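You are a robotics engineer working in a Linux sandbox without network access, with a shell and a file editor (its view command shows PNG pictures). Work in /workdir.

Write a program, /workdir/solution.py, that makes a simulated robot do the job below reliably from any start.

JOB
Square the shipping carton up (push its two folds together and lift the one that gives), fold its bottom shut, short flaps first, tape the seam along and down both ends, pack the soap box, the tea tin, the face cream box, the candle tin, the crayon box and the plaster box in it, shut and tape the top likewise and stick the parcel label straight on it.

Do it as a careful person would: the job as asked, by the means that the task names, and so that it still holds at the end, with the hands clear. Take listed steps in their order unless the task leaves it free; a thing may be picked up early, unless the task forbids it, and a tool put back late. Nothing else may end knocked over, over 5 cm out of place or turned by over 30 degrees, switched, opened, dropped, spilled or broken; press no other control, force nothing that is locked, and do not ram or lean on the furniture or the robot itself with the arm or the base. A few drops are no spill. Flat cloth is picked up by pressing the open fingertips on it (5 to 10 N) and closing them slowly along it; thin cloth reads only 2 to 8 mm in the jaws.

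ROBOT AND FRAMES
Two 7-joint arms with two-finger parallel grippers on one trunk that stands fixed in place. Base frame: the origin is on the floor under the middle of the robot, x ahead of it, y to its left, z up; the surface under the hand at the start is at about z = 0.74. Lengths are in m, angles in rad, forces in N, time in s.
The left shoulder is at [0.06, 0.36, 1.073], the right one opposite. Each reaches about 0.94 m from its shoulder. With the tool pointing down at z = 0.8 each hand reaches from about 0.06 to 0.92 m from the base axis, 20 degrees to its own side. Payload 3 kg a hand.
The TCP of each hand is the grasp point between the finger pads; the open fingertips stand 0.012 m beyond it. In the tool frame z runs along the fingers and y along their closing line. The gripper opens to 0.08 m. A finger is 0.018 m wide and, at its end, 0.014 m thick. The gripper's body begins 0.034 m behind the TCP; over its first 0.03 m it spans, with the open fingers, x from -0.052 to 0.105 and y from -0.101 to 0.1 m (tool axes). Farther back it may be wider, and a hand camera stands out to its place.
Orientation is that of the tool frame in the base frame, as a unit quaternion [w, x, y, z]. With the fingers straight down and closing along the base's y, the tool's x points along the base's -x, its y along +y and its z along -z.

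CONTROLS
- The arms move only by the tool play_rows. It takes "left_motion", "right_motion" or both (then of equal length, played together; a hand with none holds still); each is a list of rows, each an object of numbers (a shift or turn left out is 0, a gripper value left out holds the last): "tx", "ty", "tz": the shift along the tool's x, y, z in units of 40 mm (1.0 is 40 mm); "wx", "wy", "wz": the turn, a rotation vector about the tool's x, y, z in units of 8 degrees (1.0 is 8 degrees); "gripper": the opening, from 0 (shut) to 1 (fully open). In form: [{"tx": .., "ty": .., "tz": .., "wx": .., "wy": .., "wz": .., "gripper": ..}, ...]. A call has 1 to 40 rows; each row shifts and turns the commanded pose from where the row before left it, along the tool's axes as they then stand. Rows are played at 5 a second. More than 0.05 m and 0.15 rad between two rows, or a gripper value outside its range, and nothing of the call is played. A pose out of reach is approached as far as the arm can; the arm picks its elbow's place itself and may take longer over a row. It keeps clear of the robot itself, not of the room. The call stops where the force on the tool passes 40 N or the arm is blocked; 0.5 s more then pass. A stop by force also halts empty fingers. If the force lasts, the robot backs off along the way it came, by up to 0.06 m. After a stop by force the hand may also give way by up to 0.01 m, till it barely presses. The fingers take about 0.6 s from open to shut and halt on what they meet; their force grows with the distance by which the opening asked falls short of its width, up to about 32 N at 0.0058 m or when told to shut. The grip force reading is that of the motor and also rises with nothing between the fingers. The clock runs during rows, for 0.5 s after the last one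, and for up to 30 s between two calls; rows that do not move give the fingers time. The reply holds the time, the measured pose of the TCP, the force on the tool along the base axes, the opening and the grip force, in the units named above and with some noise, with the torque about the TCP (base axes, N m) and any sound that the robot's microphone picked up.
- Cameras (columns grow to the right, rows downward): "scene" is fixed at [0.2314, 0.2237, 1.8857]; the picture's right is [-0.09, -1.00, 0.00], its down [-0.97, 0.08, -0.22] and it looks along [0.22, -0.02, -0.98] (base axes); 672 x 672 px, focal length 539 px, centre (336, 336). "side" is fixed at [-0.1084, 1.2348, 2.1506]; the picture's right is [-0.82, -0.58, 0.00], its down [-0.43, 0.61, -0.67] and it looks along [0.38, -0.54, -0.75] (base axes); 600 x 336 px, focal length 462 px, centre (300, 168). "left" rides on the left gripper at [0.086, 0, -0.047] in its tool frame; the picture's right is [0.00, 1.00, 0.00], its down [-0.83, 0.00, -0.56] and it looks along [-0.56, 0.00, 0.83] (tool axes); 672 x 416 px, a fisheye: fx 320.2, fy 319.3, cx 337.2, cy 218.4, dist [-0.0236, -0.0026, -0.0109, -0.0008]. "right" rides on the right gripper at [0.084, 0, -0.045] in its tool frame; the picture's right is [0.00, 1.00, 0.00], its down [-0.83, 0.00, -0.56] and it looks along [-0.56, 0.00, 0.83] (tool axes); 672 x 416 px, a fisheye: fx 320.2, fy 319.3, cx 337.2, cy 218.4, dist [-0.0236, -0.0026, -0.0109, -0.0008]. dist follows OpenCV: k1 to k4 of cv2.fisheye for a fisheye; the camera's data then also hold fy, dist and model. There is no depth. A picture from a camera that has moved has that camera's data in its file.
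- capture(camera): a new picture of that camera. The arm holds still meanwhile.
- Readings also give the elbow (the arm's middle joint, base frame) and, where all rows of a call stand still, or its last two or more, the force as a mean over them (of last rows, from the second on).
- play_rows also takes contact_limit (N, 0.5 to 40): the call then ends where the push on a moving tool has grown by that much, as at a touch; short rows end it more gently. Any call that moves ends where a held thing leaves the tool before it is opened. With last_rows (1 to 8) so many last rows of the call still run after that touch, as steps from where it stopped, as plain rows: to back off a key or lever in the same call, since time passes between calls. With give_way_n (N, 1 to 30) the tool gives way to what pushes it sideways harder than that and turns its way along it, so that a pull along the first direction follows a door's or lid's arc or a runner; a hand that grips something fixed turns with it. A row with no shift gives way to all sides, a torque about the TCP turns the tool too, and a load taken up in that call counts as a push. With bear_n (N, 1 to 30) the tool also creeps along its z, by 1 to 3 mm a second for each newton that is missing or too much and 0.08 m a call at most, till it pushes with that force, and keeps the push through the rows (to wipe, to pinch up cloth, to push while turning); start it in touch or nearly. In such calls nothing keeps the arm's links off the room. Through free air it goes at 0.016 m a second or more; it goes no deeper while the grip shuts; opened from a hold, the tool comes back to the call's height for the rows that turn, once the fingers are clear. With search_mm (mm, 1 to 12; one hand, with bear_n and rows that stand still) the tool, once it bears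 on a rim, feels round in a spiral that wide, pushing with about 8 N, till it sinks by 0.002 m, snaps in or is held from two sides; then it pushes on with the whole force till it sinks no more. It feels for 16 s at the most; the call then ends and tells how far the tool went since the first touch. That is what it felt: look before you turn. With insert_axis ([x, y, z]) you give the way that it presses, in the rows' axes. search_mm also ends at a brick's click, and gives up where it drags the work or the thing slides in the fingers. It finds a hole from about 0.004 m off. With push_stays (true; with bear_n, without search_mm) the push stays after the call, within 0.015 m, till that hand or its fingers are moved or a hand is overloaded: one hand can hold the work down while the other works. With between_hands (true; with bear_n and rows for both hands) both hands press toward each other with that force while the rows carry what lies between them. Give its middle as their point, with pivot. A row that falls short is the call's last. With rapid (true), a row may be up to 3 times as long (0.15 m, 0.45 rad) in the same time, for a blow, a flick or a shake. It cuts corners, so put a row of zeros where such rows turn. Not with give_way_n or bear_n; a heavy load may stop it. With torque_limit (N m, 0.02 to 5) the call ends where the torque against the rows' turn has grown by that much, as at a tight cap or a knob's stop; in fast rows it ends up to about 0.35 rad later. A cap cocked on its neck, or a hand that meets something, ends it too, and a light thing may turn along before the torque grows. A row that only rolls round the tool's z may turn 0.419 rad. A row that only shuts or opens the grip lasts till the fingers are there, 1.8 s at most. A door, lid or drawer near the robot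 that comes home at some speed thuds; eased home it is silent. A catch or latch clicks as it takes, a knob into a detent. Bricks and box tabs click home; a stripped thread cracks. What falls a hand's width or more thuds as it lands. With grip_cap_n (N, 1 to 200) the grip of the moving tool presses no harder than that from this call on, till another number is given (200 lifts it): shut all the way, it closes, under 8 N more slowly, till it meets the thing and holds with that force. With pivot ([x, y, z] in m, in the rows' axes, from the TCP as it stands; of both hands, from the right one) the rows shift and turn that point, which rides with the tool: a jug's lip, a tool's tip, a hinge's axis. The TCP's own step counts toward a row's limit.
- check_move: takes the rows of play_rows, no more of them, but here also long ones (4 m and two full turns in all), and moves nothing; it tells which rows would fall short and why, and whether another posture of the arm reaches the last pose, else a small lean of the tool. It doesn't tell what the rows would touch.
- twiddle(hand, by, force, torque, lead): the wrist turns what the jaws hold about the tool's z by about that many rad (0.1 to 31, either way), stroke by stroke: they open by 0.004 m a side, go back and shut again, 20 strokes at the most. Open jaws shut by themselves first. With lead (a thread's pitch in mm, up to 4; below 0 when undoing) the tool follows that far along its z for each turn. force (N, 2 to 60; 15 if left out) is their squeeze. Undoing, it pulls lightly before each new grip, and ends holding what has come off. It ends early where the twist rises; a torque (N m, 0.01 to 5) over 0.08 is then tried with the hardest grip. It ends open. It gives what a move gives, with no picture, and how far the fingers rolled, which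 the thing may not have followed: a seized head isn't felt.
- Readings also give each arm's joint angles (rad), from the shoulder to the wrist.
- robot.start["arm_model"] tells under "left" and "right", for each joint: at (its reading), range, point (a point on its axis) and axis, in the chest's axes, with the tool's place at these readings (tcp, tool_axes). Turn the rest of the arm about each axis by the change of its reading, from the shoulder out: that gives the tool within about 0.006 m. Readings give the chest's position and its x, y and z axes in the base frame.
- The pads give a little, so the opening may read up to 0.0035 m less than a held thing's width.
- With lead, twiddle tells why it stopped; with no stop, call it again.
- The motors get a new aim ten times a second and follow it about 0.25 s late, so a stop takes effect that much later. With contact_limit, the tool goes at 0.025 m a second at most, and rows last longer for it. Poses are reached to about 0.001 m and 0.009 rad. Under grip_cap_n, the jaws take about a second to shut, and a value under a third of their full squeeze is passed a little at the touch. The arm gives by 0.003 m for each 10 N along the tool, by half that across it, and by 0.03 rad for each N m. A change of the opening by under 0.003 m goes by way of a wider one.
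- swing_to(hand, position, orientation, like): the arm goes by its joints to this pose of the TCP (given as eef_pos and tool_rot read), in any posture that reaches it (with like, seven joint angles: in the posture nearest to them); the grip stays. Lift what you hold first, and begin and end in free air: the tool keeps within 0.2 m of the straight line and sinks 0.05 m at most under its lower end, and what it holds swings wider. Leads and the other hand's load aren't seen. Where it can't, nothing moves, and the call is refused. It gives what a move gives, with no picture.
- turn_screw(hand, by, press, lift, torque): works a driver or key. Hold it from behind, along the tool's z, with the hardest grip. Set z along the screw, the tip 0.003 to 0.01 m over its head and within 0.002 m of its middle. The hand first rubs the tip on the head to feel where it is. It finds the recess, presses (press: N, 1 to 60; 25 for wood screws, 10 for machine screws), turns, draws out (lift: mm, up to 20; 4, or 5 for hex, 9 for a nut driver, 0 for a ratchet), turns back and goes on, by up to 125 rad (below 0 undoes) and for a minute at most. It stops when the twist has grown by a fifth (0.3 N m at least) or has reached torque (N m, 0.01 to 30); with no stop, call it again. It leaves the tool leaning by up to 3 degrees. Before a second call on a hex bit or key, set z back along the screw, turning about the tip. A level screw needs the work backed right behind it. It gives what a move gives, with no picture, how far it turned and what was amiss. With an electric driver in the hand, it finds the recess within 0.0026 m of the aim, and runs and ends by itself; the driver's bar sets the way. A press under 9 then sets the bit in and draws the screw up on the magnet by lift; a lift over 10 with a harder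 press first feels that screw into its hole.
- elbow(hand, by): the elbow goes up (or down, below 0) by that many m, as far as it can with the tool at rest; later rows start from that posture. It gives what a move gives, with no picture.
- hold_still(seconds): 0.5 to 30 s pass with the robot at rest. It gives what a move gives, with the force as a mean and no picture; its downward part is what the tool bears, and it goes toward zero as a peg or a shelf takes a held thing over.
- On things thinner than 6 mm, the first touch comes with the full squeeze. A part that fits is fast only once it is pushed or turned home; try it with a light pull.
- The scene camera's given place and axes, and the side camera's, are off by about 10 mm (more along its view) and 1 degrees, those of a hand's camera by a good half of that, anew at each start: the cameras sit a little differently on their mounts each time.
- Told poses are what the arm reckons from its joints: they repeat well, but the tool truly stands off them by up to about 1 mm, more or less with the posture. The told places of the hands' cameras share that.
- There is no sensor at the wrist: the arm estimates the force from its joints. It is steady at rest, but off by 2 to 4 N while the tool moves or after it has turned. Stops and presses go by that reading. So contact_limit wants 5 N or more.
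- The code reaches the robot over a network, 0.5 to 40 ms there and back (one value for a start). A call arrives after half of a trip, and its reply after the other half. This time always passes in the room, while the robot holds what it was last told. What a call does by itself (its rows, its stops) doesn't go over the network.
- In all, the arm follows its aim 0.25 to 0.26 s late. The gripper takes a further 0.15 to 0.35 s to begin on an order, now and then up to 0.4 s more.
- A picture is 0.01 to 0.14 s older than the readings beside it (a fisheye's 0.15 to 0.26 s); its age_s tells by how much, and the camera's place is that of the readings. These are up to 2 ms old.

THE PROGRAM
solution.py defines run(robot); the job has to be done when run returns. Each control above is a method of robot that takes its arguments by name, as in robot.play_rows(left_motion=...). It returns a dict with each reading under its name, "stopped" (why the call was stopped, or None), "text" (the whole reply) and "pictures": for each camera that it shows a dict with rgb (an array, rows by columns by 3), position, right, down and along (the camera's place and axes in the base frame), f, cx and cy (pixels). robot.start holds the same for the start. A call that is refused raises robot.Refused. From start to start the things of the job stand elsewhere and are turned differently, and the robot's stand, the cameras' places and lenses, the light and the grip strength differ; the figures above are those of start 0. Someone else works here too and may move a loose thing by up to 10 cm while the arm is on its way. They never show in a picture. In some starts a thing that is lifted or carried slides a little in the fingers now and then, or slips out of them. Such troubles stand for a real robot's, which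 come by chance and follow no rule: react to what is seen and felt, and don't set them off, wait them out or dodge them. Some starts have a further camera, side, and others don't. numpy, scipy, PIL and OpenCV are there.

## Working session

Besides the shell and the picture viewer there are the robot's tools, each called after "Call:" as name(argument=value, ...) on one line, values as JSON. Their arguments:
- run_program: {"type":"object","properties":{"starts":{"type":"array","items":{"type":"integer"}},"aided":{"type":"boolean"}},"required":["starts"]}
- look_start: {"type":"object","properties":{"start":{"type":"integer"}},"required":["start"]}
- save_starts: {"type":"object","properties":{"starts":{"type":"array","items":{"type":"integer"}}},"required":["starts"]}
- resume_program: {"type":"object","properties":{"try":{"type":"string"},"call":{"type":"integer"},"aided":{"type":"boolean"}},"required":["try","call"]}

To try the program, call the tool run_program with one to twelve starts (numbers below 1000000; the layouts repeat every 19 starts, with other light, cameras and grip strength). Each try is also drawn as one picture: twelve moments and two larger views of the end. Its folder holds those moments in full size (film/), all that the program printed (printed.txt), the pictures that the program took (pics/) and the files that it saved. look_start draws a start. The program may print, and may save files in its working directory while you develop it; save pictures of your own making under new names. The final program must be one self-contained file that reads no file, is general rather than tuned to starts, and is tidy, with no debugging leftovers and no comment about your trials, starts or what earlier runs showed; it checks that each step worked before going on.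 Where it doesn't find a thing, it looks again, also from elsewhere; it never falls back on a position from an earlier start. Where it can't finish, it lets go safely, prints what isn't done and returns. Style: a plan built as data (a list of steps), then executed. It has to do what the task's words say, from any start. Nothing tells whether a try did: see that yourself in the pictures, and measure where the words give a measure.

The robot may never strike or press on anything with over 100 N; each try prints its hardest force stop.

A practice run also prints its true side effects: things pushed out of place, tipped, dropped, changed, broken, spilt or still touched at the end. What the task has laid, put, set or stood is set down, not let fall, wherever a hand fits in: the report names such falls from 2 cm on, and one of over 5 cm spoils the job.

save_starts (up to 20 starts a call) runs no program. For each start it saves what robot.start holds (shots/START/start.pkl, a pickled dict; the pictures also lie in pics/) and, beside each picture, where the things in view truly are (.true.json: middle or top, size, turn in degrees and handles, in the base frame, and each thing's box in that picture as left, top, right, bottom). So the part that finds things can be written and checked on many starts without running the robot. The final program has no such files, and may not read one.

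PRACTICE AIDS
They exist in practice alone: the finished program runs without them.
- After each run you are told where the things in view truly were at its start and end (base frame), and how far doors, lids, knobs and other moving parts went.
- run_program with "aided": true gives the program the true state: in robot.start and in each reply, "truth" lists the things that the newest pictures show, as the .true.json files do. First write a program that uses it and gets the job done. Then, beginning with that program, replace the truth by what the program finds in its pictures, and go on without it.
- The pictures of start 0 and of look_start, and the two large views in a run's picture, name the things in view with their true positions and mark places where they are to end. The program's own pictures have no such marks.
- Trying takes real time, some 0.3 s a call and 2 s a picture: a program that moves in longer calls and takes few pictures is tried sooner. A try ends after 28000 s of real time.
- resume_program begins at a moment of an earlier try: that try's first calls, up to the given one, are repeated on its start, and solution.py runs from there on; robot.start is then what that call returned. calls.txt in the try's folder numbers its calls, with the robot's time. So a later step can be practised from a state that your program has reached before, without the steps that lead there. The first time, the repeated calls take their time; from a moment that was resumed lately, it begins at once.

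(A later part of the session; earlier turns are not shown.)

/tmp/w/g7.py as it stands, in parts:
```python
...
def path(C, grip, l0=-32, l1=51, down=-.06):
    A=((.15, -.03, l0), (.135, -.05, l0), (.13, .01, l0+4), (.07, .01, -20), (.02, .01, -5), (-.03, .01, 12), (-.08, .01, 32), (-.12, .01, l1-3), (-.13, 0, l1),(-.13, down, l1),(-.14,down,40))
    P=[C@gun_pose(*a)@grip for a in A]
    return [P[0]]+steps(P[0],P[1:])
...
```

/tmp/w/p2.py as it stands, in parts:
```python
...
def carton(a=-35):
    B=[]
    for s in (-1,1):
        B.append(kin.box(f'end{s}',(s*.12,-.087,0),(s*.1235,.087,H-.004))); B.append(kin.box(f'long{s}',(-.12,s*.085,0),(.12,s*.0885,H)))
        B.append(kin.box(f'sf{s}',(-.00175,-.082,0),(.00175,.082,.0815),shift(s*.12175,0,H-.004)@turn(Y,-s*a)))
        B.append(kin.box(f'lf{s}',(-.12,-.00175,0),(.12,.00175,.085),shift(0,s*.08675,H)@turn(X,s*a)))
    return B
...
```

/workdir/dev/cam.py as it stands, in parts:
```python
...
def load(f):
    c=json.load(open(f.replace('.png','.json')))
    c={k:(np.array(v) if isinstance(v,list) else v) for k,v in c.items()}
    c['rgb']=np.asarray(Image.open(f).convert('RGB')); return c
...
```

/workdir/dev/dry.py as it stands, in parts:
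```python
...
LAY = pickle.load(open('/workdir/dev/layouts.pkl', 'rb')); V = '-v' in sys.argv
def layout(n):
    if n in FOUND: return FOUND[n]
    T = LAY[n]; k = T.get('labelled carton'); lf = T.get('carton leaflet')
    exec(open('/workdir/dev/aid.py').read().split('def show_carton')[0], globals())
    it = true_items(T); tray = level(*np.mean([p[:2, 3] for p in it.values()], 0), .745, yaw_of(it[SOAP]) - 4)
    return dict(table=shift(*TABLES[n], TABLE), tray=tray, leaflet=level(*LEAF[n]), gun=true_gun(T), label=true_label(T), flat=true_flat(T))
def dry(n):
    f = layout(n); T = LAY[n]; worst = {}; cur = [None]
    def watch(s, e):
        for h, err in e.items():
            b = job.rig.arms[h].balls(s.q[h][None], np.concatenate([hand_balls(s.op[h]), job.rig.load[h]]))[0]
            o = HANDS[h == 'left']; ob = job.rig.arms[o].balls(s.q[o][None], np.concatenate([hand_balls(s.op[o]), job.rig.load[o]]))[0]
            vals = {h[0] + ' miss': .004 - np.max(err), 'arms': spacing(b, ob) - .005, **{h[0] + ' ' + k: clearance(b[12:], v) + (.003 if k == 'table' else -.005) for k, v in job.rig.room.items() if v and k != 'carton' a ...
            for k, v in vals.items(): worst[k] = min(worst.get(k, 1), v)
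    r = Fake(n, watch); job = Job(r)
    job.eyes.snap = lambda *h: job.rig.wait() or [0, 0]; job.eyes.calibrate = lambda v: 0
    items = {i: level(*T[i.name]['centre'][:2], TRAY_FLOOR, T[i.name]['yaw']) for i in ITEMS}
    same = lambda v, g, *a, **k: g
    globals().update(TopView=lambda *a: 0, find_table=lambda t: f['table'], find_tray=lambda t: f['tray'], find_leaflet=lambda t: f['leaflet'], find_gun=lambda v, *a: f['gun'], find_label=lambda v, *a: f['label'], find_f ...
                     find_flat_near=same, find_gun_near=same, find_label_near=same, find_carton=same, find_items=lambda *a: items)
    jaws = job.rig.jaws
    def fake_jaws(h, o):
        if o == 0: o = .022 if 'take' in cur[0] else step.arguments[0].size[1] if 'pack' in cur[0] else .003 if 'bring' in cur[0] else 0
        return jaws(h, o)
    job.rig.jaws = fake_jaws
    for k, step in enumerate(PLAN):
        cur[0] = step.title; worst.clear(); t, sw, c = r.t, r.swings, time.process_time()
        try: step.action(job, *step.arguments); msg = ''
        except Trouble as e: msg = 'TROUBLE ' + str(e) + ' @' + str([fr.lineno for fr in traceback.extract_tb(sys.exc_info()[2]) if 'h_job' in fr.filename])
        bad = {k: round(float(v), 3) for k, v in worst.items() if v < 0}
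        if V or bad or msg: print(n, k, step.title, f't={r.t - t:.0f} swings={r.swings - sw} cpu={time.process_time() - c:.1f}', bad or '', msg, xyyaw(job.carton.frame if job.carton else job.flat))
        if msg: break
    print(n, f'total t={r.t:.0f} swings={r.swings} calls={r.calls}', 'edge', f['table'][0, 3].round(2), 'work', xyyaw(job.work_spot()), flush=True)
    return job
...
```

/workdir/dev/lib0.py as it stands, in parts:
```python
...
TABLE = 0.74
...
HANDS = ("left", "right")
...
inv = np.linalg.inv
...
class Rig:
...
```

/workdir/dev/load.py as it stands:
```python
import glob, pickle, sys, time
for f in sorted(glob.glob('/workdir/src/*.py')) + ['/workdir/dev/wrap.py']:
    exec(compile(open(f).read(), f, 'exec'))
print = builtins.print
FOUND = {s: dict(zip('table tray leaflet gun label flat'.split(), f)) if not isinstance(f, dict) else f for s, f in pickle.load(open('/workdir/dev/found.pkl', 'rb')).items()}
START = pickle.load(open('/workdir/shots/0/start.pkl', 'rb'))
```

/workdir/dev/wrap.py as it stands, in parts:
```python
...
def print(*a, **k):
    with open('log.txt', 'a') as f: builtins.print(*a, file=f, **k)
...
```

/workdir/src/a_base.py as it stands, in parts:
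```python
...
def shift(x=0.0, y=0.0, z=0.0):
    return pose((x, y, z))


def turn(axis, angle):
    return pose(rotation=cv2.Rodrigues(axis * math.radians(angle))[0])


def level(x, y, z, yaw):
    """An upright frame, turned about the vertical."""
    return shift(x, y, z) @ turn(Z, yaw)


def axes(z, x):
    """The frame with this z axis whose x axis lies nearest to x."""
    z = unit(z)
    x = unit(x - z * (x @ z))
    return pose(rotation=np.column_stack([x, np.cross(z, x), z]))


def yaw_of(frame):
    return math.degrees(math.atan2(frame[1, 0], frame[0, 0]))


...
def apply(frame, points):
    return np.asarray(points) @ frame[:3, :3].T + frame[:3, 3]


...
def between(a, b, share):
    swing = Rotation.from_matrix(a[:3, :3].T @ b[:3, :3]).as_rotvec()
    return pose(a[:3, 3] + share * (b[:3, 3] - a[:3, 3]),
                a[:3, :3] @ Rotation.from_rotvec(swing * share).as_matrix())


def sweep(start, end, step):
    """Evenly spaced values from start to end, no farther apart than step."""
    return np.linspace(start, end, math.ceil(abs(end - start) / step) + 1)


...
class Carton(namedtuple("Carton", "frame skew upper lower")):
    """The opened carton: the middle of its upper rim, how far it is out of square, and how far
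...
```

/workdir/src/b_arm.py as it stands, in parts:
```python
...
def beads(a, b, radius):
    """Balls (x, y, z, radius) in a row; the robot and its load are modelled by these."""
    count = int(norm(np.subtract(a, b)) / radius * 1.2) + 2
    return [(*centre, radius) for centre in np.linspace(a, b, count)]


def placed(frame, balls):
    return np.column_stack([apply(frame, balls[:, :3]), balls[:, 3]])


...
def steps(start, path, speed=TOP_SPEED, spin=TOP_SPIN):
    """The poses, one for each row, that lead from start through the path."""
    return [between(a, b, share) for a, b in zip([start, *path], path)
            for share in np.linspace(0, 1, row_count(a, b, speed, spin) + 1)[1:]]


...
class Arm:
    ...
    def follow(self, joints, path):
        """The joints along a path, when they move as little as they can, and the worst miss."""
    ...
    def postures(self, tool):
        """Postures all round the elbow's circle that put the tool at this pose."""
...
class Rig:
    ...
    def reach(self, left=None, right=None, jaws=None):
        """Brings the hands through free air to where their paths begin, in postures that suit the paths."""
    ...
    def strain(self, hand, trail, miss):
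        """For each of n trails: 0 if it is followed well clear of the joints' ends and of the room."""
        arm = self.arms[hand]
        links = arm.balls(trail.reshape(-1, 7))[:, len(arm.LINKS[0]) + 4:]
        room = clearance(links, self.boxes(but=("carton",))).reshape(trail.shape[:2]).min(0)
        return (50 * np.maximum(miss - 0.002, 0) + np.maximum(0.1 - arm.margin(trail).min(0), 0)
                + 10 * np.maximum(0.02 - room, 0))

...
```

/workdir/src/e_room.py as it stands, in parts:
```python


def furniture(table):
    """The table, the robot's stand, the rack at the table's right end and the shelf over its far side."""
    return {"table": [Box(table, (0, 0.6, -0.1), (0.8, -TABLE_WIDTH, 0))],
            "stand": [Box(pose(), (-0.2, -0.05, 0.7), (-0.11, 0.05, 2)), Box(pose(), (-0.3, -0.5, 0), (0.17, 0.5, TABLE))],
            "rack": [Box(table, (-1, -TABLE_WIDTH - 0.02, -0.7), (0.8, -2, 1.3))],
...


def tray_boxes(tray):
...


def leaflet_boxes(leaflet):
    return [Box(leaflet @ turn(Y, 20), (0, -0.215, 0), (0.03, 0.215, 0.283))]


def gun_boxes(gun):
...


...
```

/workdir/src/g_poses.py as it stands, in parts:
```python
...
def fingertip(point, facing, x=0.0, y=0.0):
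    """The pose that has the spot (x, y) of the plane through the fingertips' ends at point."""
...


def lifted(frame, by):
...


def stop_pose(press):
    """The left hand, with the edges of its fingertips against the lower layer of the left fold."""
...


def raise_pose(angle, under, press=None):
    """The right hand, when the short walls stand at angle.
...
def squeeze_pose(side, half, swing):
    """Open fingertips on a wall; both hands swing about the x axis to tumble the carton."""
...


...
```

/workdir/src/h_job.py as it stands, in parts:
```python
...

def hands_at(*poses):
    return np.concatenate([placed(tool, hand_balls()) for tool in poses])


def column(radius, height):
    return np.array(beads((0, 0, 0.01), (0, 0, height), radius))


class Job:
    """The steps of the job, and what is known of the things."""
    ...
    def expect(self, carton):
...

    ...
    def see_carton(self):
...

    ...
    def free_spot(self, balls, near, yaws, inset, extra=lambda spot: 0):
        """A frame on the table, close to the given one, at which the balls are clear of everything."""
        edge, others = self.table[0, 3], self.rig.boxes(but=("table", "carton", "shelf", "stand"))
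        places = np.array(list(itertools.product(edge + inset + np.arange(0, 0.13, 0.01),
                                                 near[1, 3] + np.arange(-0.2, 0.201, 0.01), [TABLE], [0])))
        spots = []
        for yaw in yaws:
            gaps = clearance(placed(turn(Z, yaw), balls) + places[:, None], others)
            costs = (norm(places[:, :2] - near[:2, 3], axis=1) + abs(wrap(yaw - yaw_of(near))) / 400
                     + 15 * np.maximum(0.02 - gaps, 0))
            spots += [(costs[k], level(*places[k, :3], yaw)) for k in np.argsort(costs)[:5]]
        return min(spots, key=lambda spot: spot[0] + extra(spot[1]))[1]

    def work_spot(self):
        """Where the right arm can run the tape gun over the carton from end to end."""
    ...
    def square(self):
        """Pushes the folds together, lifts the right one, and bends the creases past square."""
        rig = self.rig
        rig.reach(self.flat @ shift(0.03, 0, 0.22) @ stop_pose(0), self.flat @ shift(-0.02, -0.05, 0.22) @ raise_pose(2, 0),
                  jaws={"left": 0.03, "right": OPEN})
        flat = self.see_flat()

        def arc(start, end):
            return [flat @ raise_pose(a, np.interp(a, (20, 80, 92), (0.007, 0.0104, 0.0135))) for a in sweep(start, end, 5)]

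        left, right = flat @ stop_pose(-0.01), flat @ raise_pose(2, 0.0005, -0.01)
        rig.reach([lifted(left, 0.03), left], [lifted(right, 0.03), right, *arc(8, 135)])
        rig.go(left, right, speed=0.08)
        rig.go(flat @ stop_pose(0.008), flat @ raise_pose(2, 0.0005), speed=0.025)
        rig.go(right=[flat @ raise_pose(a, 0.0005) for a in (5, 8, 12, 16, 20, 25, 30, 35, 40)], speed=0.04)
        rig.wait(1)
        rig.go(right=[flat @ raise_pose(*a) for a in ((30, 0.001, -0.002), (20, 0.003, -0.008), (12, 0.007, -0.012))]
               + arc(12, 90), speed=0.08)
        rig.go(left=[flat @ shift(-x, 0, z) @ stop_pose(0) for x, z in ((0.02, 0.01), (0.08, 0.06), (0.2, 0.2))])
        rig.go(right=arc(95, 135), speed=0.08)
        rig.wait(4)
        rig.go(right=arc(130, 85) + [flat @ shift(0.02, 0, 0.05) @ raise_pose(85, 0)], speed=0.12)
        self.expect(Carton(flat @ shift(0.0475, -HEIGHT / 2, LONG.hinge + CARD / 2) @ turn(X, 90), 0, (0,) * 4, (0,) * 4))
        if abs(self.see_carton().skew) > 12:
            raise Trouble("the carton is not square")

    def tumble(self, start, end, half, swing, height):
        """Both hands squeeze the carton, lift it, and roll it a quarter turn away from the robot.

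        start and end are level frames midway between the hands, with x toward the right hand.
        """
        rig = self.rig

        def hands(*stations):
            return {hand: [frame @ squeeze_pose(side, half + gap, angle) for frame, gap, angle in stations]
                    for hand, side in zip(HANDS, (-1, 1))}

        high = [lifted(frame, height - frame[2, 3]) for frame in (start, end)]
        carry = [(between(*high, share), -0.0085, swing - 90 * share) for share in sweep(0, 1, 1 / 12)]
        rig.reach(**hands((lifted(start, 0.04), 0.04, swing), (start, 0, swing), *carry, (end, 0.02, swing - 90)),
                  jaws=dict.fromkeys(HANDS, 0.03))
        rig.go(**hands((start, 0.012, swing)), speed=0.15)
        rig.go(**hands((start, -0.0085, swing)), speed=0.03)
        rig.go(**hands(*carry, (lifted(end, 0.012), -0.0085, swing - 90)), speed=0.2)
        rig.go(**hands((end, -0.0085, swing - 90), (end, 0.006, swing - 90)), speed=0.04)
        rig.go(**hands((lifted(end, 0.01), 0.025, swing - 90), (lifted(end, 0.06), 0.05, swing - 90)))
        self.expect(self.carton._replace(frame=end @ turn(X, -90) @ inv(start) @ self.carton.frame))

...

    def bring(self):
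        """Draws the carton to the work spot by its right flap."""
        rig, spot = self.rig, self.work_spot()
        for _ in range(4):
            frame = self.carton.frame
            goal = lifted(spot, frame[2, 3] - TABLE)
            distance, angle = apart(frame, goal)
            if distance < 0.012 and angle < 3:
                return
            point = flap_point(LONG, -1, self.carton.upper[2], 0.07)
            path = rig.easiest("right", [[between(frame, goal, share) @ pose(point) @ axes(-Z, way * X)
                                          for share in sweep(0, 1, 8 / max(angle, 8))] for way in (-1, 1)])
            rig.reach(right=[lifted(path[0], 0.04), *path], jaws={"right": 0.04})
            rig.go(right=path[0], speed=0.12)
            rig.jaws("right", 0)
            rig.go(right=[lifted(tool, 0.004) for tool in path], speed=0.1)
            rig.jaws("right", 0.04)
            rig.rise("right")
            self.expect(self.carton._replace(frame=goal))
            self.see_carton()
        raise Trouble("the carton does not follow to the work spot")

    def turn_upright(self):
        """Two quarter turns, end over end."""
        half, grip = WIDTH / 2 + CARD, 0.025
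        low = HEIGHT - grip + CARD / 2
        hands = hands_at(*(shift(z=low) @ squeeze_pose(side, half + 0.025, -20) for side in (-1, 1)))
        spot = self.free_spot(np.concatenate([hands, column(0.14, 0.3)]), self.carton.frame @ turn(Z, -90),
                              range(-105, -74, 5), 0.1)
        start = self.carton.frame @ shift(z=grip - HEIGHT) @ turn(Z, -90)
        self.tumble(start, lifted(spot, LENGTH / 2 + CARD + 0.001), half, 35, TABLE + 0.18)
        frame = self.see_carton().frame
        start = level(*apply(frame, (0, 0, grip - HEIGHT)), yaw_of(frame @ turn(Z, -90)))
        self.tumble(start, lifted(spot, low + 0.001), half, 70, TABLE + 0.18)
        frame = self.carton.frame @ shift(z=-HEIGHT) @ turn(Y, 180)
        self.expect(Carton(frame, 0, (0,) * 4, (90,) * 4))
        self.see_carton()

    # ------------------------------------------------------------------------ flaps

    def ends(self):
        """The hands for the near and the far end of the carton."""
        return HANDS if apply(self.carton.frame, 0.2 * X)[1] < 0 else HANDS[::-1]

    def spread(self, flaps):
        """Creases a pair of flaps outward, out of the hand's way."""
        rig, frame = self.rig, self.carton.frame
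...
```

```bash
cd /workdir; sed -i 's/(0.03, 0.215, 0.283)/(0.18, 0.215, 0.283)/' src/e_room.py; cat >> dev/dry.py <<'EOF'
EOF
python3 - <<'EOF'
s=open('/workdir/dev/dry.py').read()
s=s.replace("    jaws = job.rig.jaws\n","""    jaws = job.rig.jaws; way0 = job.rig.way
    def way(h, p, a):
        w = way0(h, p, a)
        if '-w' in sys.argv and (w.swing or w.strain > .03): print('    way', h, [fr.lineno for fr in traceback.extract_stack() if 'h_job' in fr.filename], f'strain {w.strain:.2f}', 'SWING' if w.swing else '', w.trail[0].round(2), w.trail[-1].round(2))
        return w
    job.rig.way = way
""")
open('/workdir/dev/dry.py','w').write(s)
EOF
export OMP_NUM_THREADS=1; python3 dev/dry.py -v -w 6; python3 dev/dry.py 0 1 2 3 4 7 8 9 10 12 17 18
```

```text
6 0 find the things t=13 swings=0 cpu=0.1   (0.4838,0.1619,0.7400,-90.1)
6 1 make room round the flat carton t=7 swings=0 cpu=0.6   (0.4200,0.1519,0.7400,-90.0)
6 2 square the carton up t=33 swings=0 cpu=0.2   (0.3690,0.1044,0.8285,-90.0)
    way left [171, 158] strain 0.20 SWING [-0.2  -1.18  0.45  2.95  0.75  1.24 -1.24] [-1.24 -0.46  1.32  2.96  2.13  1.17 -3.58]
    way right [171, 158] strain 0.15 SWING [ 1.07 -0.56 -0.19  2.73 -0.08  0.64 -0.1 ] [-0.87 -0.69  1.72  2.74  2.7   0.87 -3.24]
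    way left [173, 55] strain 0.01 SWING [-1.2   0.43  1.1   2.28  0.33  1.39 -1.45] [ 0.27 -0.94 -0.01  2.75  0.25  1.1  -0.88]
    way right [173, 55] strain 0.02 SWING [-1.81 -0.52  2.03  2.18  1.21  1.69 -1.66] [ 0.82 -0.53 -0.01  2.52  0.1   0.83 -0.29]
6 3 turn its bottom up t=29 swings=4 cpu=1.4 {'r rack': -0.006}  (0.4400,0.1063,0.9280,-90.0)
6 4 bring it into the tape gun's reach t=12 swings=0 cpu=0.2   (0.4376,0.1063,0.9280,5.0)
6 5 fold the bottom's short flaps t=11 swings=0 cpu=0.1   (0.4376,0.1063,0.9280,5.0)
    way right [263] strain 0.06 SWING [ 0.57 -0.55  0.22  2.52  0.27  0.85 -0.42] [ 2.05 -0.3  -1.49  2.28  0.7   0.65 -3.23]
6 6 fold the bottom's long flaps t=28 swings=1 cpu=0.6 {'arms': -0.001}  (0.4376,0.1063,0.9280,5.0)
6 7 take the tape gun t=7 swings=0 cpu=0.0   (0.4376,0.1063,0.9280,5.0)
6 8 tape the bottom t=30 swings=0 cpu=0.3   (0.4376,0.1063,0.9280,5.0)
6 9 put the tape gun back t=12 swings=0 cpu=0.1   (0.4376,0.1063,0.9280,5.0)
    way left [205, 158] strain 0.07 SWING [ 0.32 -0.95 -0.06  2.76  0.21  1.1  -0.84] [ 1.28 -1.38 -1.99  2.83 -2.13  0.39 -0.56]
    way right [205, 158] strain 0.04 SWING [ 0.58 -0.55  0.21  2.52  0.26  0.85 -0.41] [ 1.58  0.19 -0.88  2.51  2.36  0.53 -3.36]
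6 10 turn the carton upright t=24 swings=2 cpu=1.4  TROUBLE the left arm finds no clear way @[208, 158] (0.5167,0.1130,0.8645,-34.6)
6 total t=207 swings=7 calls=116 edge 0.3 work (0.4376,0.1063,0.7400,5.0)
0 3 turn its bottom up t=0 swings=0 cpu=0.9  TROUBLE the right arm finds no clear way @[171, 158] (0.3845,0.1955,0.8285,-95.0)
0 total t=56 swings=1 calls=32 edge 0.25 work (0.4129,0.1253,0.7400,8.0)
1 3 turn its bottom up t=0 swings=0 cpu=0.5  TROUBLE the left arm finds no clear way @[171, 158] (0.3410,0.1664,0.8285,-90.0)
1 total t=61 swings=2 calls=34 edge 0.25 work (0.3955,0.1375,0.7400,10.0)
2 2 square the carton up t=31 swings=0 cpu=0.2 {'l tray': -0.008, 'r gun': -0.003}  (0.5525,-0.0304,0.8285,-95.0)
2 5 fold the bottom's short flaps t=16 swings=1 cpu=0.5 {'arms': -0.048}  (0.6081,-0.1160,0.9280,-22.0)
2 6 fold the bottom's long flaps t=27 swings=1 cpu=0.5 {'arms': -0.001}  (0.6081,-0.1160,0.9280,-22.0)
2 10 turn the carton upright t=0 swings=0 cpu=0.7  TROUBLE the left arm finds no clear way @[205, 158] (0.6081,-0.1160,0.9280,-22.0)
2 total t=178 swings=4 calls=101 edge 0.4 work (0.6081,-0.1160,0.7400,-22.0)
3 2 square the carton up t=31 swings=0 cpu=0.2 {'l tray': -0.0}  (0.5153,0.0049,0.8285,-80.0)
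3 5 fold the bottom's short flaps t=16 swings=1 cpu=0.3 {'arms': -0.039}  (0.5795,-0.0600,0.9280,-16.0)
3 6 fold the bottom's long flaps t=27 swings=1 cpu=0.5 {'arms': -0.001}  (0.5795,-0.0600,0.9280,-16.0)
3 7 take the tape gun t=7 swings=0 cpu=0.0 {'r feeder': -0.002}  (0.5795,-0.0600,0.9280,-16.0)
3 9 put the tape gun back t=13 swings=0 cpu=0.1 {'r feeder': -0.002}  (0.5795,-0.0600,0.9280,-16.0)
3 10 turn the carton upright t=19 swings=1 cpu=1.5  TROUBLE the right arm finds no clear way @[208, 158] (0.6464,-0.0799,0.8645,-53.5)
3 total t=197 swings=5 calls=113 edge 0.45 work (0.5795,-0.0600,0.7400,-16.0)
4 5 fold the bottom's short flaps t=11 swings=0 cpu=0.1 {'arms': -0.031}  (0.5716,-0.0279,0.9280,-13.0)
4 6 fold the bottom's long flaps t=27 swings=1 cpu=0.5 {'arms': -0.001}  (0.5716,-0.0279,0.9280,-13.0)
4 10 turn the carton upright t=24 swings=2 cpu=1.5  TROUBLE the right arm finds no clear way @[208, 158] (0.6324,-0.0278,0.8645,-67.3)
4 total t=193 swings=4 calls=109 edge 0.45 work (0.5716,-0.0279,0.7400,-13.0)
7 2 square the carton up t=28 swings=2 cpu=0.3 {'l miss': -0.134} TROUBLE an arm fell short of its aim @[137] (0.4134,0.1775,0.7400,-50.0)
7 total t=48 swings=2 calls=29 edge 0.35 work (0.4375,0.1064,0.7400,5.0)
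8 2 square the carton up t=33 swings=0 cpu=0.2 {'l tray': -0.014, 'r gun': -0.009}  (0.4610,0.0988,0.8285,-90.0)
8 6 fold the bottom's long flaps t=28 swings=1 cpu=0.5 {'arms': -0.001}  (0.4548,0.0784,0.9280,2.0)
8 10 turn the carton upright t=27 swings=3 cpu=1.4  TROUBLE the left arm finds no clear way @[208, 158] (0.5290,0.0784,0.8645,-46.9)
8 total t=214 swings=9 calls=119 edge 0.35 work (0.4548,0.0784,0.7400,2.0)
9 3 turn its bottom up t=30 swings=4 cpu=1.2 {'arms': -0.022}  (0.4160,0.0830,0.9280,-90.0)
9 6 fold the bottom's long flaps t=23 swings=0 cpu=0.6 {'arms': -0.001}  (0.4187,0.0830,0.9280,5.0)
9 10 turn the carton upright t=21 swings=1 cpu=1.2  TROUBLE the left arm finds no clear way @[208, 158] (0.4927,0.0897,0.8645,-34.6)
9 total t=201 swings=5 calls=113 edge 0.3 work (0.4187,0.0830,0.7400,5.0)
10 6 fold the bottom's long flaps t=28 swings=1 cpu=0.6 {'arms': -0.001}  (0.4771,0.0287,0.9280,-3.0)
10 7 take the tape gun t=7 swings=0 cpu=0.0 {'r feeder': -0.01}  (0.4771,0.0287,0.9280,-3.0)
10 9 put the tape gun back t=12 swings=0 cpu=0.1 {'r feeder': -0.01}  (0.4771,0.0287,0.9280,-3.0)
10 10 turn the carton upright t=20 swings=1 cpu=1.1  TROUBLE the left arm finds no clear way @[208, 158] (0.5587,0.0220,0.8645,-52.0)
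10 total t=207 swings=7 calls=116 edge 0.35 work (0.4771,0.0287,0.7400,-3.0)
12 5 fold the bottom's short flaps t=16 swings=1 cpu=0.3 {'arms': -0.016}  (0.5196,0.0257,0.9280,-6.0)
12 6 fold the bottom's long flaps t=29 swings=1 cpu=0.6 {'arms': -0.001}  (0.5196,0.0257,0.9280,-6.0)
12 10 turn the carton upright t=18 swings=0 cpu=1.3  TROUBLE the right arm finds no clear way @[208, 158] (0.6207,0.0590,0.8645,-53.3)
12 total t=205 swings=6 calls=112 edge 0.4 work (0.5196,0.0257,0.7400,-6.0)
17 3 turn its bottom up t=0 swings=0 cpu=0.5  TROUBLE the left arm finds no clear way @[171, 158] (0.5087,0.0865,0.8285,-55.0)
17 total t=56 swings=1 calls=32 edge 0.45 work (0.5678,-0.0043,0.7400,-11.0)
18 2 square the carton up t=44 swings=3 cpu=0.5 {'arms': -0.003}  (0.3552,0.2216,0.8285,-70.0)
18 3 turn its bottom up t=0 swings=0 cpu=0.5  TROUBLE the left arm finds no clear way @[171, 158] (0.3552,0.2216,0.8285,-70.0)
18 total t=72 swings=4 calls=37 edge 0.26 work (0.4127,0.1253,0.7400,8.0)
```

```bash
cd /workdir; cat > /tmp/w/t1.py <<'EOF'
exec(open('/workdir/dev/load.py').read())
class R: start=START
rig=Rig(R); rig.room=furniture(shift(.3,.7,TABLE))
def best(hand,path):
    arm=rig.arms[hand]; ends=arm.postures(path[0])
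    if not len(ends): return '  -- '
    ends=ends[::len(ends)//30+1]
    tr,miss=arm.follow(ends,steps(path[0],path)); s=rig.strain(hand,tr,miss); ok=s<.03
    return f'{np.abs(tr[:,ok,2]).max(0).min():.1f}/{min(ok.sum(),9)}' if ok.any() else f'x{min(s.min(),9):.2f}'
for lean in (40,30):
 for half in (.1235,.0885):
  print('lean',lean,'half',half)
  for x,y in ((.38,.2),(.42,.15),(.47,.2),(.47,.1),(.55,.15),(.55,0),(.62,-.1)):
    row=[]
    for sw in (25,35,45,55,70):
        row.append(' '.join(best(h,[level(x,y,z,-90)@fingertip(side*half*X,turn(X,a)@turn(Y,lean*side)@axes(-Z,side*X),x=-.009) for z,a in ((.83,sw),(.92,sw),(.92,sw-30),(.92,sw-60),(.92,sw-90),(.85,sw-90))]) for h,side in zip(HANDS,(-1,1))))
    print(f'{x:.2f} {y:5.2f}',' | '.join(row),flush=True)
EOF
OMP_NUM_THREADS=1 python3 /tmp/w/t1.py
```

```text
lean 40 half 0.1235
0.38  0.20 x0.05 0.2/8 | x0.54 1.2/2 | x2.93   --  | x9.00   --  | x7.33 x1.73
0.42  0.15 1.5/5 0.1/9 | 1.5/3 0.6/8 | 1.5/2   --  | 1.5/2   --  | x0.92 x9.00
0.47  0.20 0.9/9 0.1/7 | 1.5/9 0.3/9 | 1.5/9 x0.06 | 1.5/7   --  | 1.6/1   -- 
0.47  0.10 1.3/9 0.2/8 | 1.5/9 0.4/9 | 1.5/8 1.3/9 | 1.7/2   --  | x7.34 x9.00
0.55  0.15 0.1/9 0.1/9 | 0.9/9 0.2/9 | 1.4/9 0.6/9 | 1.4/9   --  | 1.5/2   -- 
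0.55  0.00 0.2/9 0.2/4 | 0.3/9 0.3/7 | 1.0/9 0.9/9 | 1.3/5 1.3/5 | x9.00 x9.00
0.62 -0.10 0.1/9 0.4/4 | 0.3/9 0.4/4 | 0.4/9 1.1/4 | 0.9/7 1.4/3 | x9.00 x0.09
lean 40 half 0.0885
0.38  0.20 x0.08 0.2/7 | x1.10 1.2/1 | x1.64 x0.68 | x4.49   --  | x4.16 x1.59
0.42  0.15 1.0/5 0.2/9 | 1.5/2 0.7/6 | 1.5/3   --  | 1.5/1   --  | x6.78 x9.00
0.47  0.20 1.0/9 0.2/7 | 1.5/9 0.3/9 | 1.5/9 x0.05 | 1.7/2   --  | x0.05   -- 
0.47  0.10 1.0/9 0.2/9 | 1.2/7 0.4/9 | 1.5/9 1.3/1 | 1.7/2   --  | x8.34   -- 
0.55  0.15 0.4/9 0.1/9 | 0.8/9 0.2/9 | 1.4/9 0.5/9 | 1.6/3   --  | x0.58   -- 
0.55  0.00 0.4/9 0.4/5 | 0.2/9 0.2/8 | 0.9/9 0.9/9 | 1.3/4 1.3/4 | x9.00 x9.00
0.62 -0.10 0.2/9 0.1/4 | 0.2/9 0.2/4 | 0.4/9 1.0/4 | 0.9/7 1.3/3 | x9.00 x9.00
lean 30 half 0.1235
0.38  0.20 x0.26 0.9/2 | x1.93 x0.08 | x9.00 x0.31 | x9.00 x0.60 | x7.42 x0.55
0.42  0.15 1.6/4 0.8/4 | 1.6/3 1.2/2 | 1.6/4 x0.37 | 1.6/3 x0.98 | x7.67 x5.53
0.47  0.20 1.6/9 0.4/8 | 1.6/9 0.9/4 | 1.6/5 1.2/1 | 1.6/2 x0.44 | x9.00 x8.09
0.47  0.10 0.8/9 0.4/5 | 1.5/9 0.8/7 | 1.5/9 1.4/1 | x0.03   --  | x9.00 x9.00
0.55  0.15 0.7/9 0.3/9 | 0.8/9 0.5/9 | 1.5/9 0.7/9 | 1.5/5   --  | x9.00   -- 
0.55  0.00 0.4/9 0.4/5 | 0.3/9 0.3/9 | 1.0/9 1.0/9 | x0.06 x0.06 | x9.00 x9.00
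0.62 -0.10 0.5/9 0.1/4 | 0.2/9 0.1/5 | 0.5/9 0.9/7 | x0.06 1.3/5 |   --  x9.00
lean 30 half 0.0885
0.38  0.20 x0.46 0.9/1 | x1.82 x0.14 | x4.31 x0.32 | x2.17 x0.37 | x6.76 x0.26
0.42  0.15 0.8/5 0.7/3 | 1.6/4 1.0/3 | 1.6/5 x0.39 | x0.08 x0.61 | x8.10 x1.34
0.47  0.20 1.6/9 0.6/8 | 1.6/7 0.8/4 | 1.6/8 1.1/1 | 1.6/3 x0.19 | x9.00 x0.26
0.47  0.10 0.5/9 0.5/4 | 1.5/8 0.8/6 | 1.5/9 x0.05 | x0.09   --  | x9.00 x6.36
0.55  0.15 0.4/9 0.3/9 | 0.7/9 0.6/7 | 1.5/9 0.8/9 | 1.5/7 x0.20 | x9.00   -- 
0.55  0.00 0.4/9 0.4/5 | 0.2/9 0.2/9 | 0.9/9 0.9/9 |   --    --  |   --    -- 
0.62 -0.10 0.1/9 1.1/3 | 0.5/9 0.1/5 | 0.5/9 0.8/9 | x0.07 1.2/6 |   --  x9.00
```

```bash
cd /workdir; sed -i 's/for sw in (25,35,45,55,70)/for sw in (5,15,20,25,30)/; s/for lean in (40,30)/for lean in (40,50)/; s/(.85,sw-90)/(.875,sw-90)/' /tmp/w/t1.py; OMP_NUM_THREADS=1 python3 /tmp/w/t1.py
```

```text
lean 40 half 0.1235
0.38  0.20 1.6/9 0.2/7 | 1.8/2 0.2/7 | 1.8/1 0.2/8 | x0.05 0.2/8 | x0.08 0.6/6
0.42  0.15 0.6/9 0.3/3 | 1.2/9 0.2/5 | 1.6/5 0.1/9 | 1.5/5 0.1/9 | 1.5/2 0.2/8
0.47  0.20 0.3/9 0.2/9 | 0.9/9 0.2/8 | 1.5/9 0.2/8 | 0.9/9 0.1/7 | 0.3/9 0.1/9
0.47  0.10 0.9/9 1.4/3 | 0.1/9 0.5/4 | 1.5/9 0.1/5 | 1.3/9 0.2/8 | 0.5/9 0.1/9
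0.55  0.15 0.2/9 0.6/9 | 0.6/9 0.4/9 | 0.9/9 0.5/9 | 0.1/9 0.1/9 | 0.7/9 0.1/8
0.55  0.00 0.2/9 0.2/5 | 1.0/9 1.4/3 | 0.6/9 0.6/4 | 0.2/9 0.2/4 | 0.5/9 0.5/6
0.62 -0.10 0.1/9 0.1/5 | 0.3/9 0.4/6 | 0.8/9 0.8/4 | 0.1/9 0.4/4 | 0.2/9 1.2/3
lean 40 half 0.0885
0.38  0.20 1.6/6 0.1/7 | 1.9/1 0.2/5 | x0.05 0.1/8 | x0.08 0.2/7 | x0.70 0.6/5
0.42  0.15 1.5/9 0.1/7 | 1.5/9 0.1/6 | 1.5/5 0.1/8 | 1.0/5 0.2/9 | 1.5/3 0.2/8
0.47  0.20 0.5/9 0.3/9 | 0.7/9 0.2/9 | 0.8/9 0.2/9 | 1.0/9 0.2/7 | 1.5/9 0.2/9
0.47  0.10 0.9/9 0.8/7 | 0.7/9 0.3/4 | 0.7/9 0.2/5 | 1.0/9 0.2/9 | 0.4/9 0.2/9
0.55  0.15 0.2/9 0.4/9 | 0.1/9 0.1/9 | 0.7/9 0.3/9 | 0.4/9 0.1/9 | 0.6/9 0.2/9
0.55  0.00 0.4/9 0.4/5 | 0.2/9 0.2/4 | 0.3/9 0.3/3 | 0.4/9 0.4/5 | 0.3/9 0.3/7
0.62 -0.10 0.2/9 0.0/6 | 0.4/9 0.1/5 | 0.5/9 0.6/4 | 0.2/9 0.1/4 | 0.3/9 0.8/4
lean 50 half 0.1235
0.38  0.20 0.4/9 0.2/5 | 1.2/9 0.1/9 | 1.0/5 0.2/9 | 1.5/2 0.1/9 | 1.8/1 0.1/9
0.42  0.15 0.0/9 0.4/3 | 0.4/9 0.1/6 | 1.5/9 0.1/9 | 0.6/9 0.2/8 | 1.5/8 0.1/9
0.47  0.20 0.4/9 0.5/4 | 0.5/9 0.3/6 | 0.9/9 0.2/7 | 1.5/9 0.1/9 | 1.5/9 0.2/9
0.47  0.10 0.5/9 0.7/4 | 0.8/9 0.1/5 | 0.2/9 0.3/5 | 1.4/9 0.2/7 | 1.1/9 0.2/8
0.55  0.15 0.0/9 0.1/8 | 0.1/9 0.2/4 | 0.8/9 0.0/5 | 0.1/9 0.4/6 | 0.2/9 0.1/7
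0.55  0.00 0.9/9 0.9/5 | 0.1/9 0.1/4 | 0.8/9 1.1/4 | 0.3/9 0.3/4 | 0.6/9 0.9/4
0.62 -0.10 0.5/9 0.1/5 | 0.1/9 1.0/5 | 0.3/9 0.4/5 | 0.4/9 0.6/5 | 0.1/9 0.2/5
lean 50 half 0.0885
0.38  0.20 1.3/9 0.1/5 | 1.5/2 0.2/9 | 1.7/2 0.1/9 | 1.8/1 0.1/9 | x0.04 0.1/9
0.42  0.15 1.2/9 0.5/4 | 1.0/9 0.1/7 | 0.4/9 0.1/9 | 1.5/7 0.1/9 | 1.4/7 0.1/9
0.47  0.20 0.4/9 0.6/9 | 0.2/9 0.1/9 | 0.9/9 0.2/7 | 0.9/9 0.1/9 | 0.3/9 0.1/9
0.47  0.10 1.4/9 0.6/4 | 0.7/9 0.4/6 | 1.2/9 0.2/6 | 0.3/9 0.3/7 | 0.7/9 0.1/8
0.55  0.15 0.3/9 0.1/9 | 0.8/9 0.2/6 | 0.5/9 0.2/5 | 0.3/9 0.3/7 | 0.2/9 0.1/7
0.55  0.00 0.4/9 0.4/4 | 0.6/9 0.6/5 | 0.7/9 0.7/4 | 0.2/9 0.2/4 | 0.5/9 0.5/5
0.62 -0.10 0.5/9 0.3/6 | 0.1/9 0.8/6 | 0.4/9 0.4/6 | 0.2/9 0.3/5 | 0.1/9 0.2/5
```

```bash
cd /workdir; python3 - <<'EOF'
s=open('src/h_job.py').read()
a=s.index('    def tumble'); b=s.index('    def bring')
s=s[:a]+'''    def tumble(self, start, end, half, first, last):
        """Both hands squeeze the carton, lift it, and roll it by swinging from the first angle to the last.

        start and end are level frames midway between the hands, with x toward the right hand.
        """
        rig = self.rig

        def hands(*stations):
            return {hand: [frame @ squeeze_pose(side, half + gap, angle) for frame, gap, angle in stations]
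                    for hand, side in zip(HANDS, (-1, 1))}

        high = [lifted(frame, TABLE + 0.21 - frame[2, 3]) for frame in (start, end)]
        carry = [(between(*high, share), -SQUEEZE, first + (last - first) * share) for share in sweep(0, 1, 1 / 12)]
        rig.reach(**hands((lifted(start, 0.04), 0.04, first), (start, 0, first), *carry, (end, 0.02, last)),
                  jaws=dict.fromkeys(HANDS, 0.03))
        rig.go(**hands((start, 0.012, first)), speed=0.15)
        rig.go(**hands((start, -SQUEEZE, first)), speed=0.03)
        rig.go(**hands(*carry, (lifted(end, 0.012), -SQUEEZE, last)), speed=0.2)
        rig.go(**hands((end, -SQUEEZE, last), (end, 0.006, last)), speed=0.04)
        rig.go(**hands((lifted(end, 0.01), 0.025, last), (lifted(end, 0.06), 0.05, last)))
        self.expect(self.carton._replace(frame=end @ turn(X, last - first) @ inv(start) @ self.carton.frame))

    def tumbling_spot(self, half, *grips):
        """Room to turn the carton, and for the hands at these heights and angles."""
        hands = [shift(z=z) @ squeeze_pose(side, half + 0.02, angle) for z, angle in grips for side in (-1, 1)]
        return self.free_spot(np.concatenate([hands_at(*hands), beads((0, 0, 0.01), (0, 0, 0.27), 0.15)]),
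                              level(*self.work_spot()[:3, 3], -90), range(-105, -69, 5), 0.11)

    def upturn(self):
        """Stands the carton on its top flaps."""
        half, height = LENGTH / 2 + CARD, LONG.length + HEIGHT / 2 + 0.001
        start = level(*apply(self.carton.frame, (0, 0, -HEIGHT / 2)), yaw_of(self.carton.frame))
        self.tumble(start, lifted(self.tumbling_spot(half, (height, -60)), height), half, 30, -60)
        self.see_carton()

'''+s[b:]
a=s.index('    def turn_upright'); b=s.index('    # ------------------------------------------------------------------------ flaps')
s=s[:a]+'''    def turn_upright(self):
        """Two quarter turns, end over end."""
        half, on_end, upright = WIDTH / 2 + CARD, LENGTH / 2 + CARD + 0.001, 0.075
        spot = self.tumbling_spot(half, (on_end + 0.015, -62), (upright, 28))
        self.tumble(self.carton.frame @ shift(z=-0.04) @ turn(Z, -90), lifted(spot, on_end), half, -60, 30)
        frame = self.see_carton().frame
        start = level(*apply(frame, (0.015, 0, -upright)), yaw_of(frame @ turn(Z, -90)))
        self.tumble(start, lifted(spot, upright + CARD), half, -62, 28)
        self.expect(Carton(self.carton.frame @ shift(z=-HEIGHT) @ turn(Y, 180), 0, (0,) * 4, (90,) * 4))
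        self.see_carton()

'''+s[b:]
s=s.replace('''def column(radius, height):
    return np.array(beads((0, 0, 0.01), (0, 0, height), radius))


''','').replace('''

def hands_at''','''SQUEEZE = 0.0085


def hands_at''')
s=s.replace("itertools.product(edge + inset + np.arange(0, 0.13, 0.01)","itertools.product(max(edge + inset, 0.45) + np.arange(0, 0.13, 0.01)")
s=s.replace("((0.02, 0.01), (0.08, 0.06), (0.2, 0.2))","((0.02, 0.02), (0.05, 0.1), (0.06, 0.21))")
open('src/h_job.py','w').write(s)
EOF
cat > /tmp/w/plot.py <<'EOF'
import sys; sys.argv=sys.argv[:1]+sys.argv[1:]
__name__='x'; exec(open('/workdir/dev/dry.py').read())
def px(p): return (int(300-(p[1]-.1)*420), int(400-(p[0]-.15)*420))
def draw(im,boxes,c):
    for b in boxes:
        P=apply(b.frame,np.array(list(itertools.product((-1,1),repeat=3)))*b.half); cv2.polylines(im,[cv2.convexHull(np.array([px(p) for p in P]))],True,c)
ims=[]; full=PLAN
for n in map(int,sys.argv[1:]):
    PLAN=full[:2]; job=dry(n); im=np.full((420,600,3),255,'u1')
    for k,v in job.rig.room.items():
        if k not in('shelf',): draw(im,v,(0,0,0))
    for f,c in ((layout(n)['flat'],(200,200,200)),(job.flat,(0,0,255))): draw(im,[Box(f,(-.12,-.136,0),(.29,.136,.01))],c)
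    for b in placed(job.flat,hands_at(stop_pose(-.01),raise_pose(2,0,-.01))): cv2.circle(im,px(b),int(b[3]*420),(0,160,0))
    draw(im,[Box(job.work_spot(),(-.124,-.089,0),(.124,.089,.01))],(255,0,0))
    for i in ITEMS: e=LAY[n][i.name]; draw(im,[Box(level(*e['centre'],e['yaw']),-vec(*i.size)/2,vec(*i.size)/2)],(255,0,255) if i.side>0 else (0,160,255))
    cv2.putText(im,str(n),(10,30),0,1,(0,0,0)); ims.append(im)
while len(ims)%3: ims.append(ims[0]*0)
cv2.imwrite('/workdir/pics/plan.png',np.vstack([np.hstack(ims[k:k+3]) for k in range(0,len(ims),3)]))
EOF
export OMP_NUM_THREADS=1; python3 /tmp/w/plot.py 2 3 7 8 17 18 >/dev/null; python3 dev/dry.py -v 6
```

```text
6 0 find the things t=13 swings=0 cpu=0.1   (0.4838,0.1619,0.7400,-90.1)
6 1 make room round the flat carton t=7 swings=0 cpu=0.6   (0.5320,0.1691,0.7400,-105.0)
6 2 square the carton up t=33 swings=0 cpu=0.2 {'l tray': -0.001}  (0.4704,0.1364,0.8285,-105.0)
6 3 turn its bottom up t=24 swings=2 cpu=0.8   (0.4500,0.1063,0.9280,-90.0)
6 4 bring it into the tape gun's reach t=12 swings=0 cpu=0.2   (0.4376,0.1063,0.9280,5.0)
6 5 fold the bottom's short flaps t=11 swings=0 cpu=0.1   (0.4376,0.1063,0.9280,5.0)
6 6 fold the bottom's long flaps t=28 swings=1 cpu=0.5 {'arms': -0.001}  (0.4376,0.1063,0.9280,5.0)
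6 7 take the tape gun t=7 swings=0 cpu=0.0   (0.4376,0.1063,0.9280,5.0)
6 8 tape the bottom t=30 swings=0 cpu=0.3   (0.4376,0.1063,0.9280,5.0)
6 9 put the tape gun back t=12 swings=0 cpu=0.1   (0.4376,0.1063,0.9280,5.0)
6 10 turn the carton upright t=28 swings=0 cpu=0.7   (0.4650,0.1063,0.8455,0.0)
6 11 bring it into the tape gun's reach t=9 swings=0 cpu=0.2   (0.4376,0.1063,0.8455,5.0)
6 12 spread the top's short flaps t=12 swings=0 cpu=0.1   (0.4376,0.1063,0.8455,5.0)
6 13 spread the top's long flaps t=19 swings=2 cpu=0.8 {'arms': -0.034}  (0.4376,0.1063,0.8455,5.0)
6 14 pack the soap box t=26 swings=1 cpu=0.2 {'l table': -0.006}  (0.4376,0.1063,0.8455,5.0)
6 15 pack the tea tin t=20 swings=0 cpu=0.2   (0.4376,0.1063,0.8455,5.0)
6 16 pack the face cream box t=21 swings=0 cpu=0.2   (0.4376,0.1063,0.8455,5.0)
6 17 pack the candle tin t=15 swings=0 cpu=0.2 {'l table': -0.003}  (0.4376,0.1063,0.8455,5.0)
6 18 pack the crayon box t=22 swings=0 cpu=0.2 {'l table': -0.01}  (0.4376,0.1063,0.8455,5.0)
6 19 pack the plaster box t=17 swings=0 cpu=0.2 {'l table': -0.007}  (0.4376,0.1063,0.8455,5.0)
6 20 fold the top's short flaps t=11 swings=0 cpu=0.1   (0.4376,0.1063,0.8455,5.0)
6 21 fold the top's long flaps t=35 swings=2 cpu=1.2 {'arms': -0.001, 'r stand': -0.014}  (0.4376,0.1063,0.8455,5.0)
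6 22 take the tape gun t=7 swings=0 cpu=0.0   (0.4376,0.1063,0.8455,5.0)
6 23 tape the top t=30 swings=1 cpu=0.8 {'r leaflet': -0.01}  (0.4376,0.1063,0.8455,5.0)
6 24 put the tape gun back t=12 swings=0 cpu=0.1   (0.4376,0.1063,0.8455,5.0)
6 25 stick the label on t=46 swings=2 cpu=0.7   (0.4376,0.1063,0.8455,5.0)
6 total t=510 swings=11 calls=303 edge 0.3 work (0.4376,0.1063,0.7400,5.0)
```

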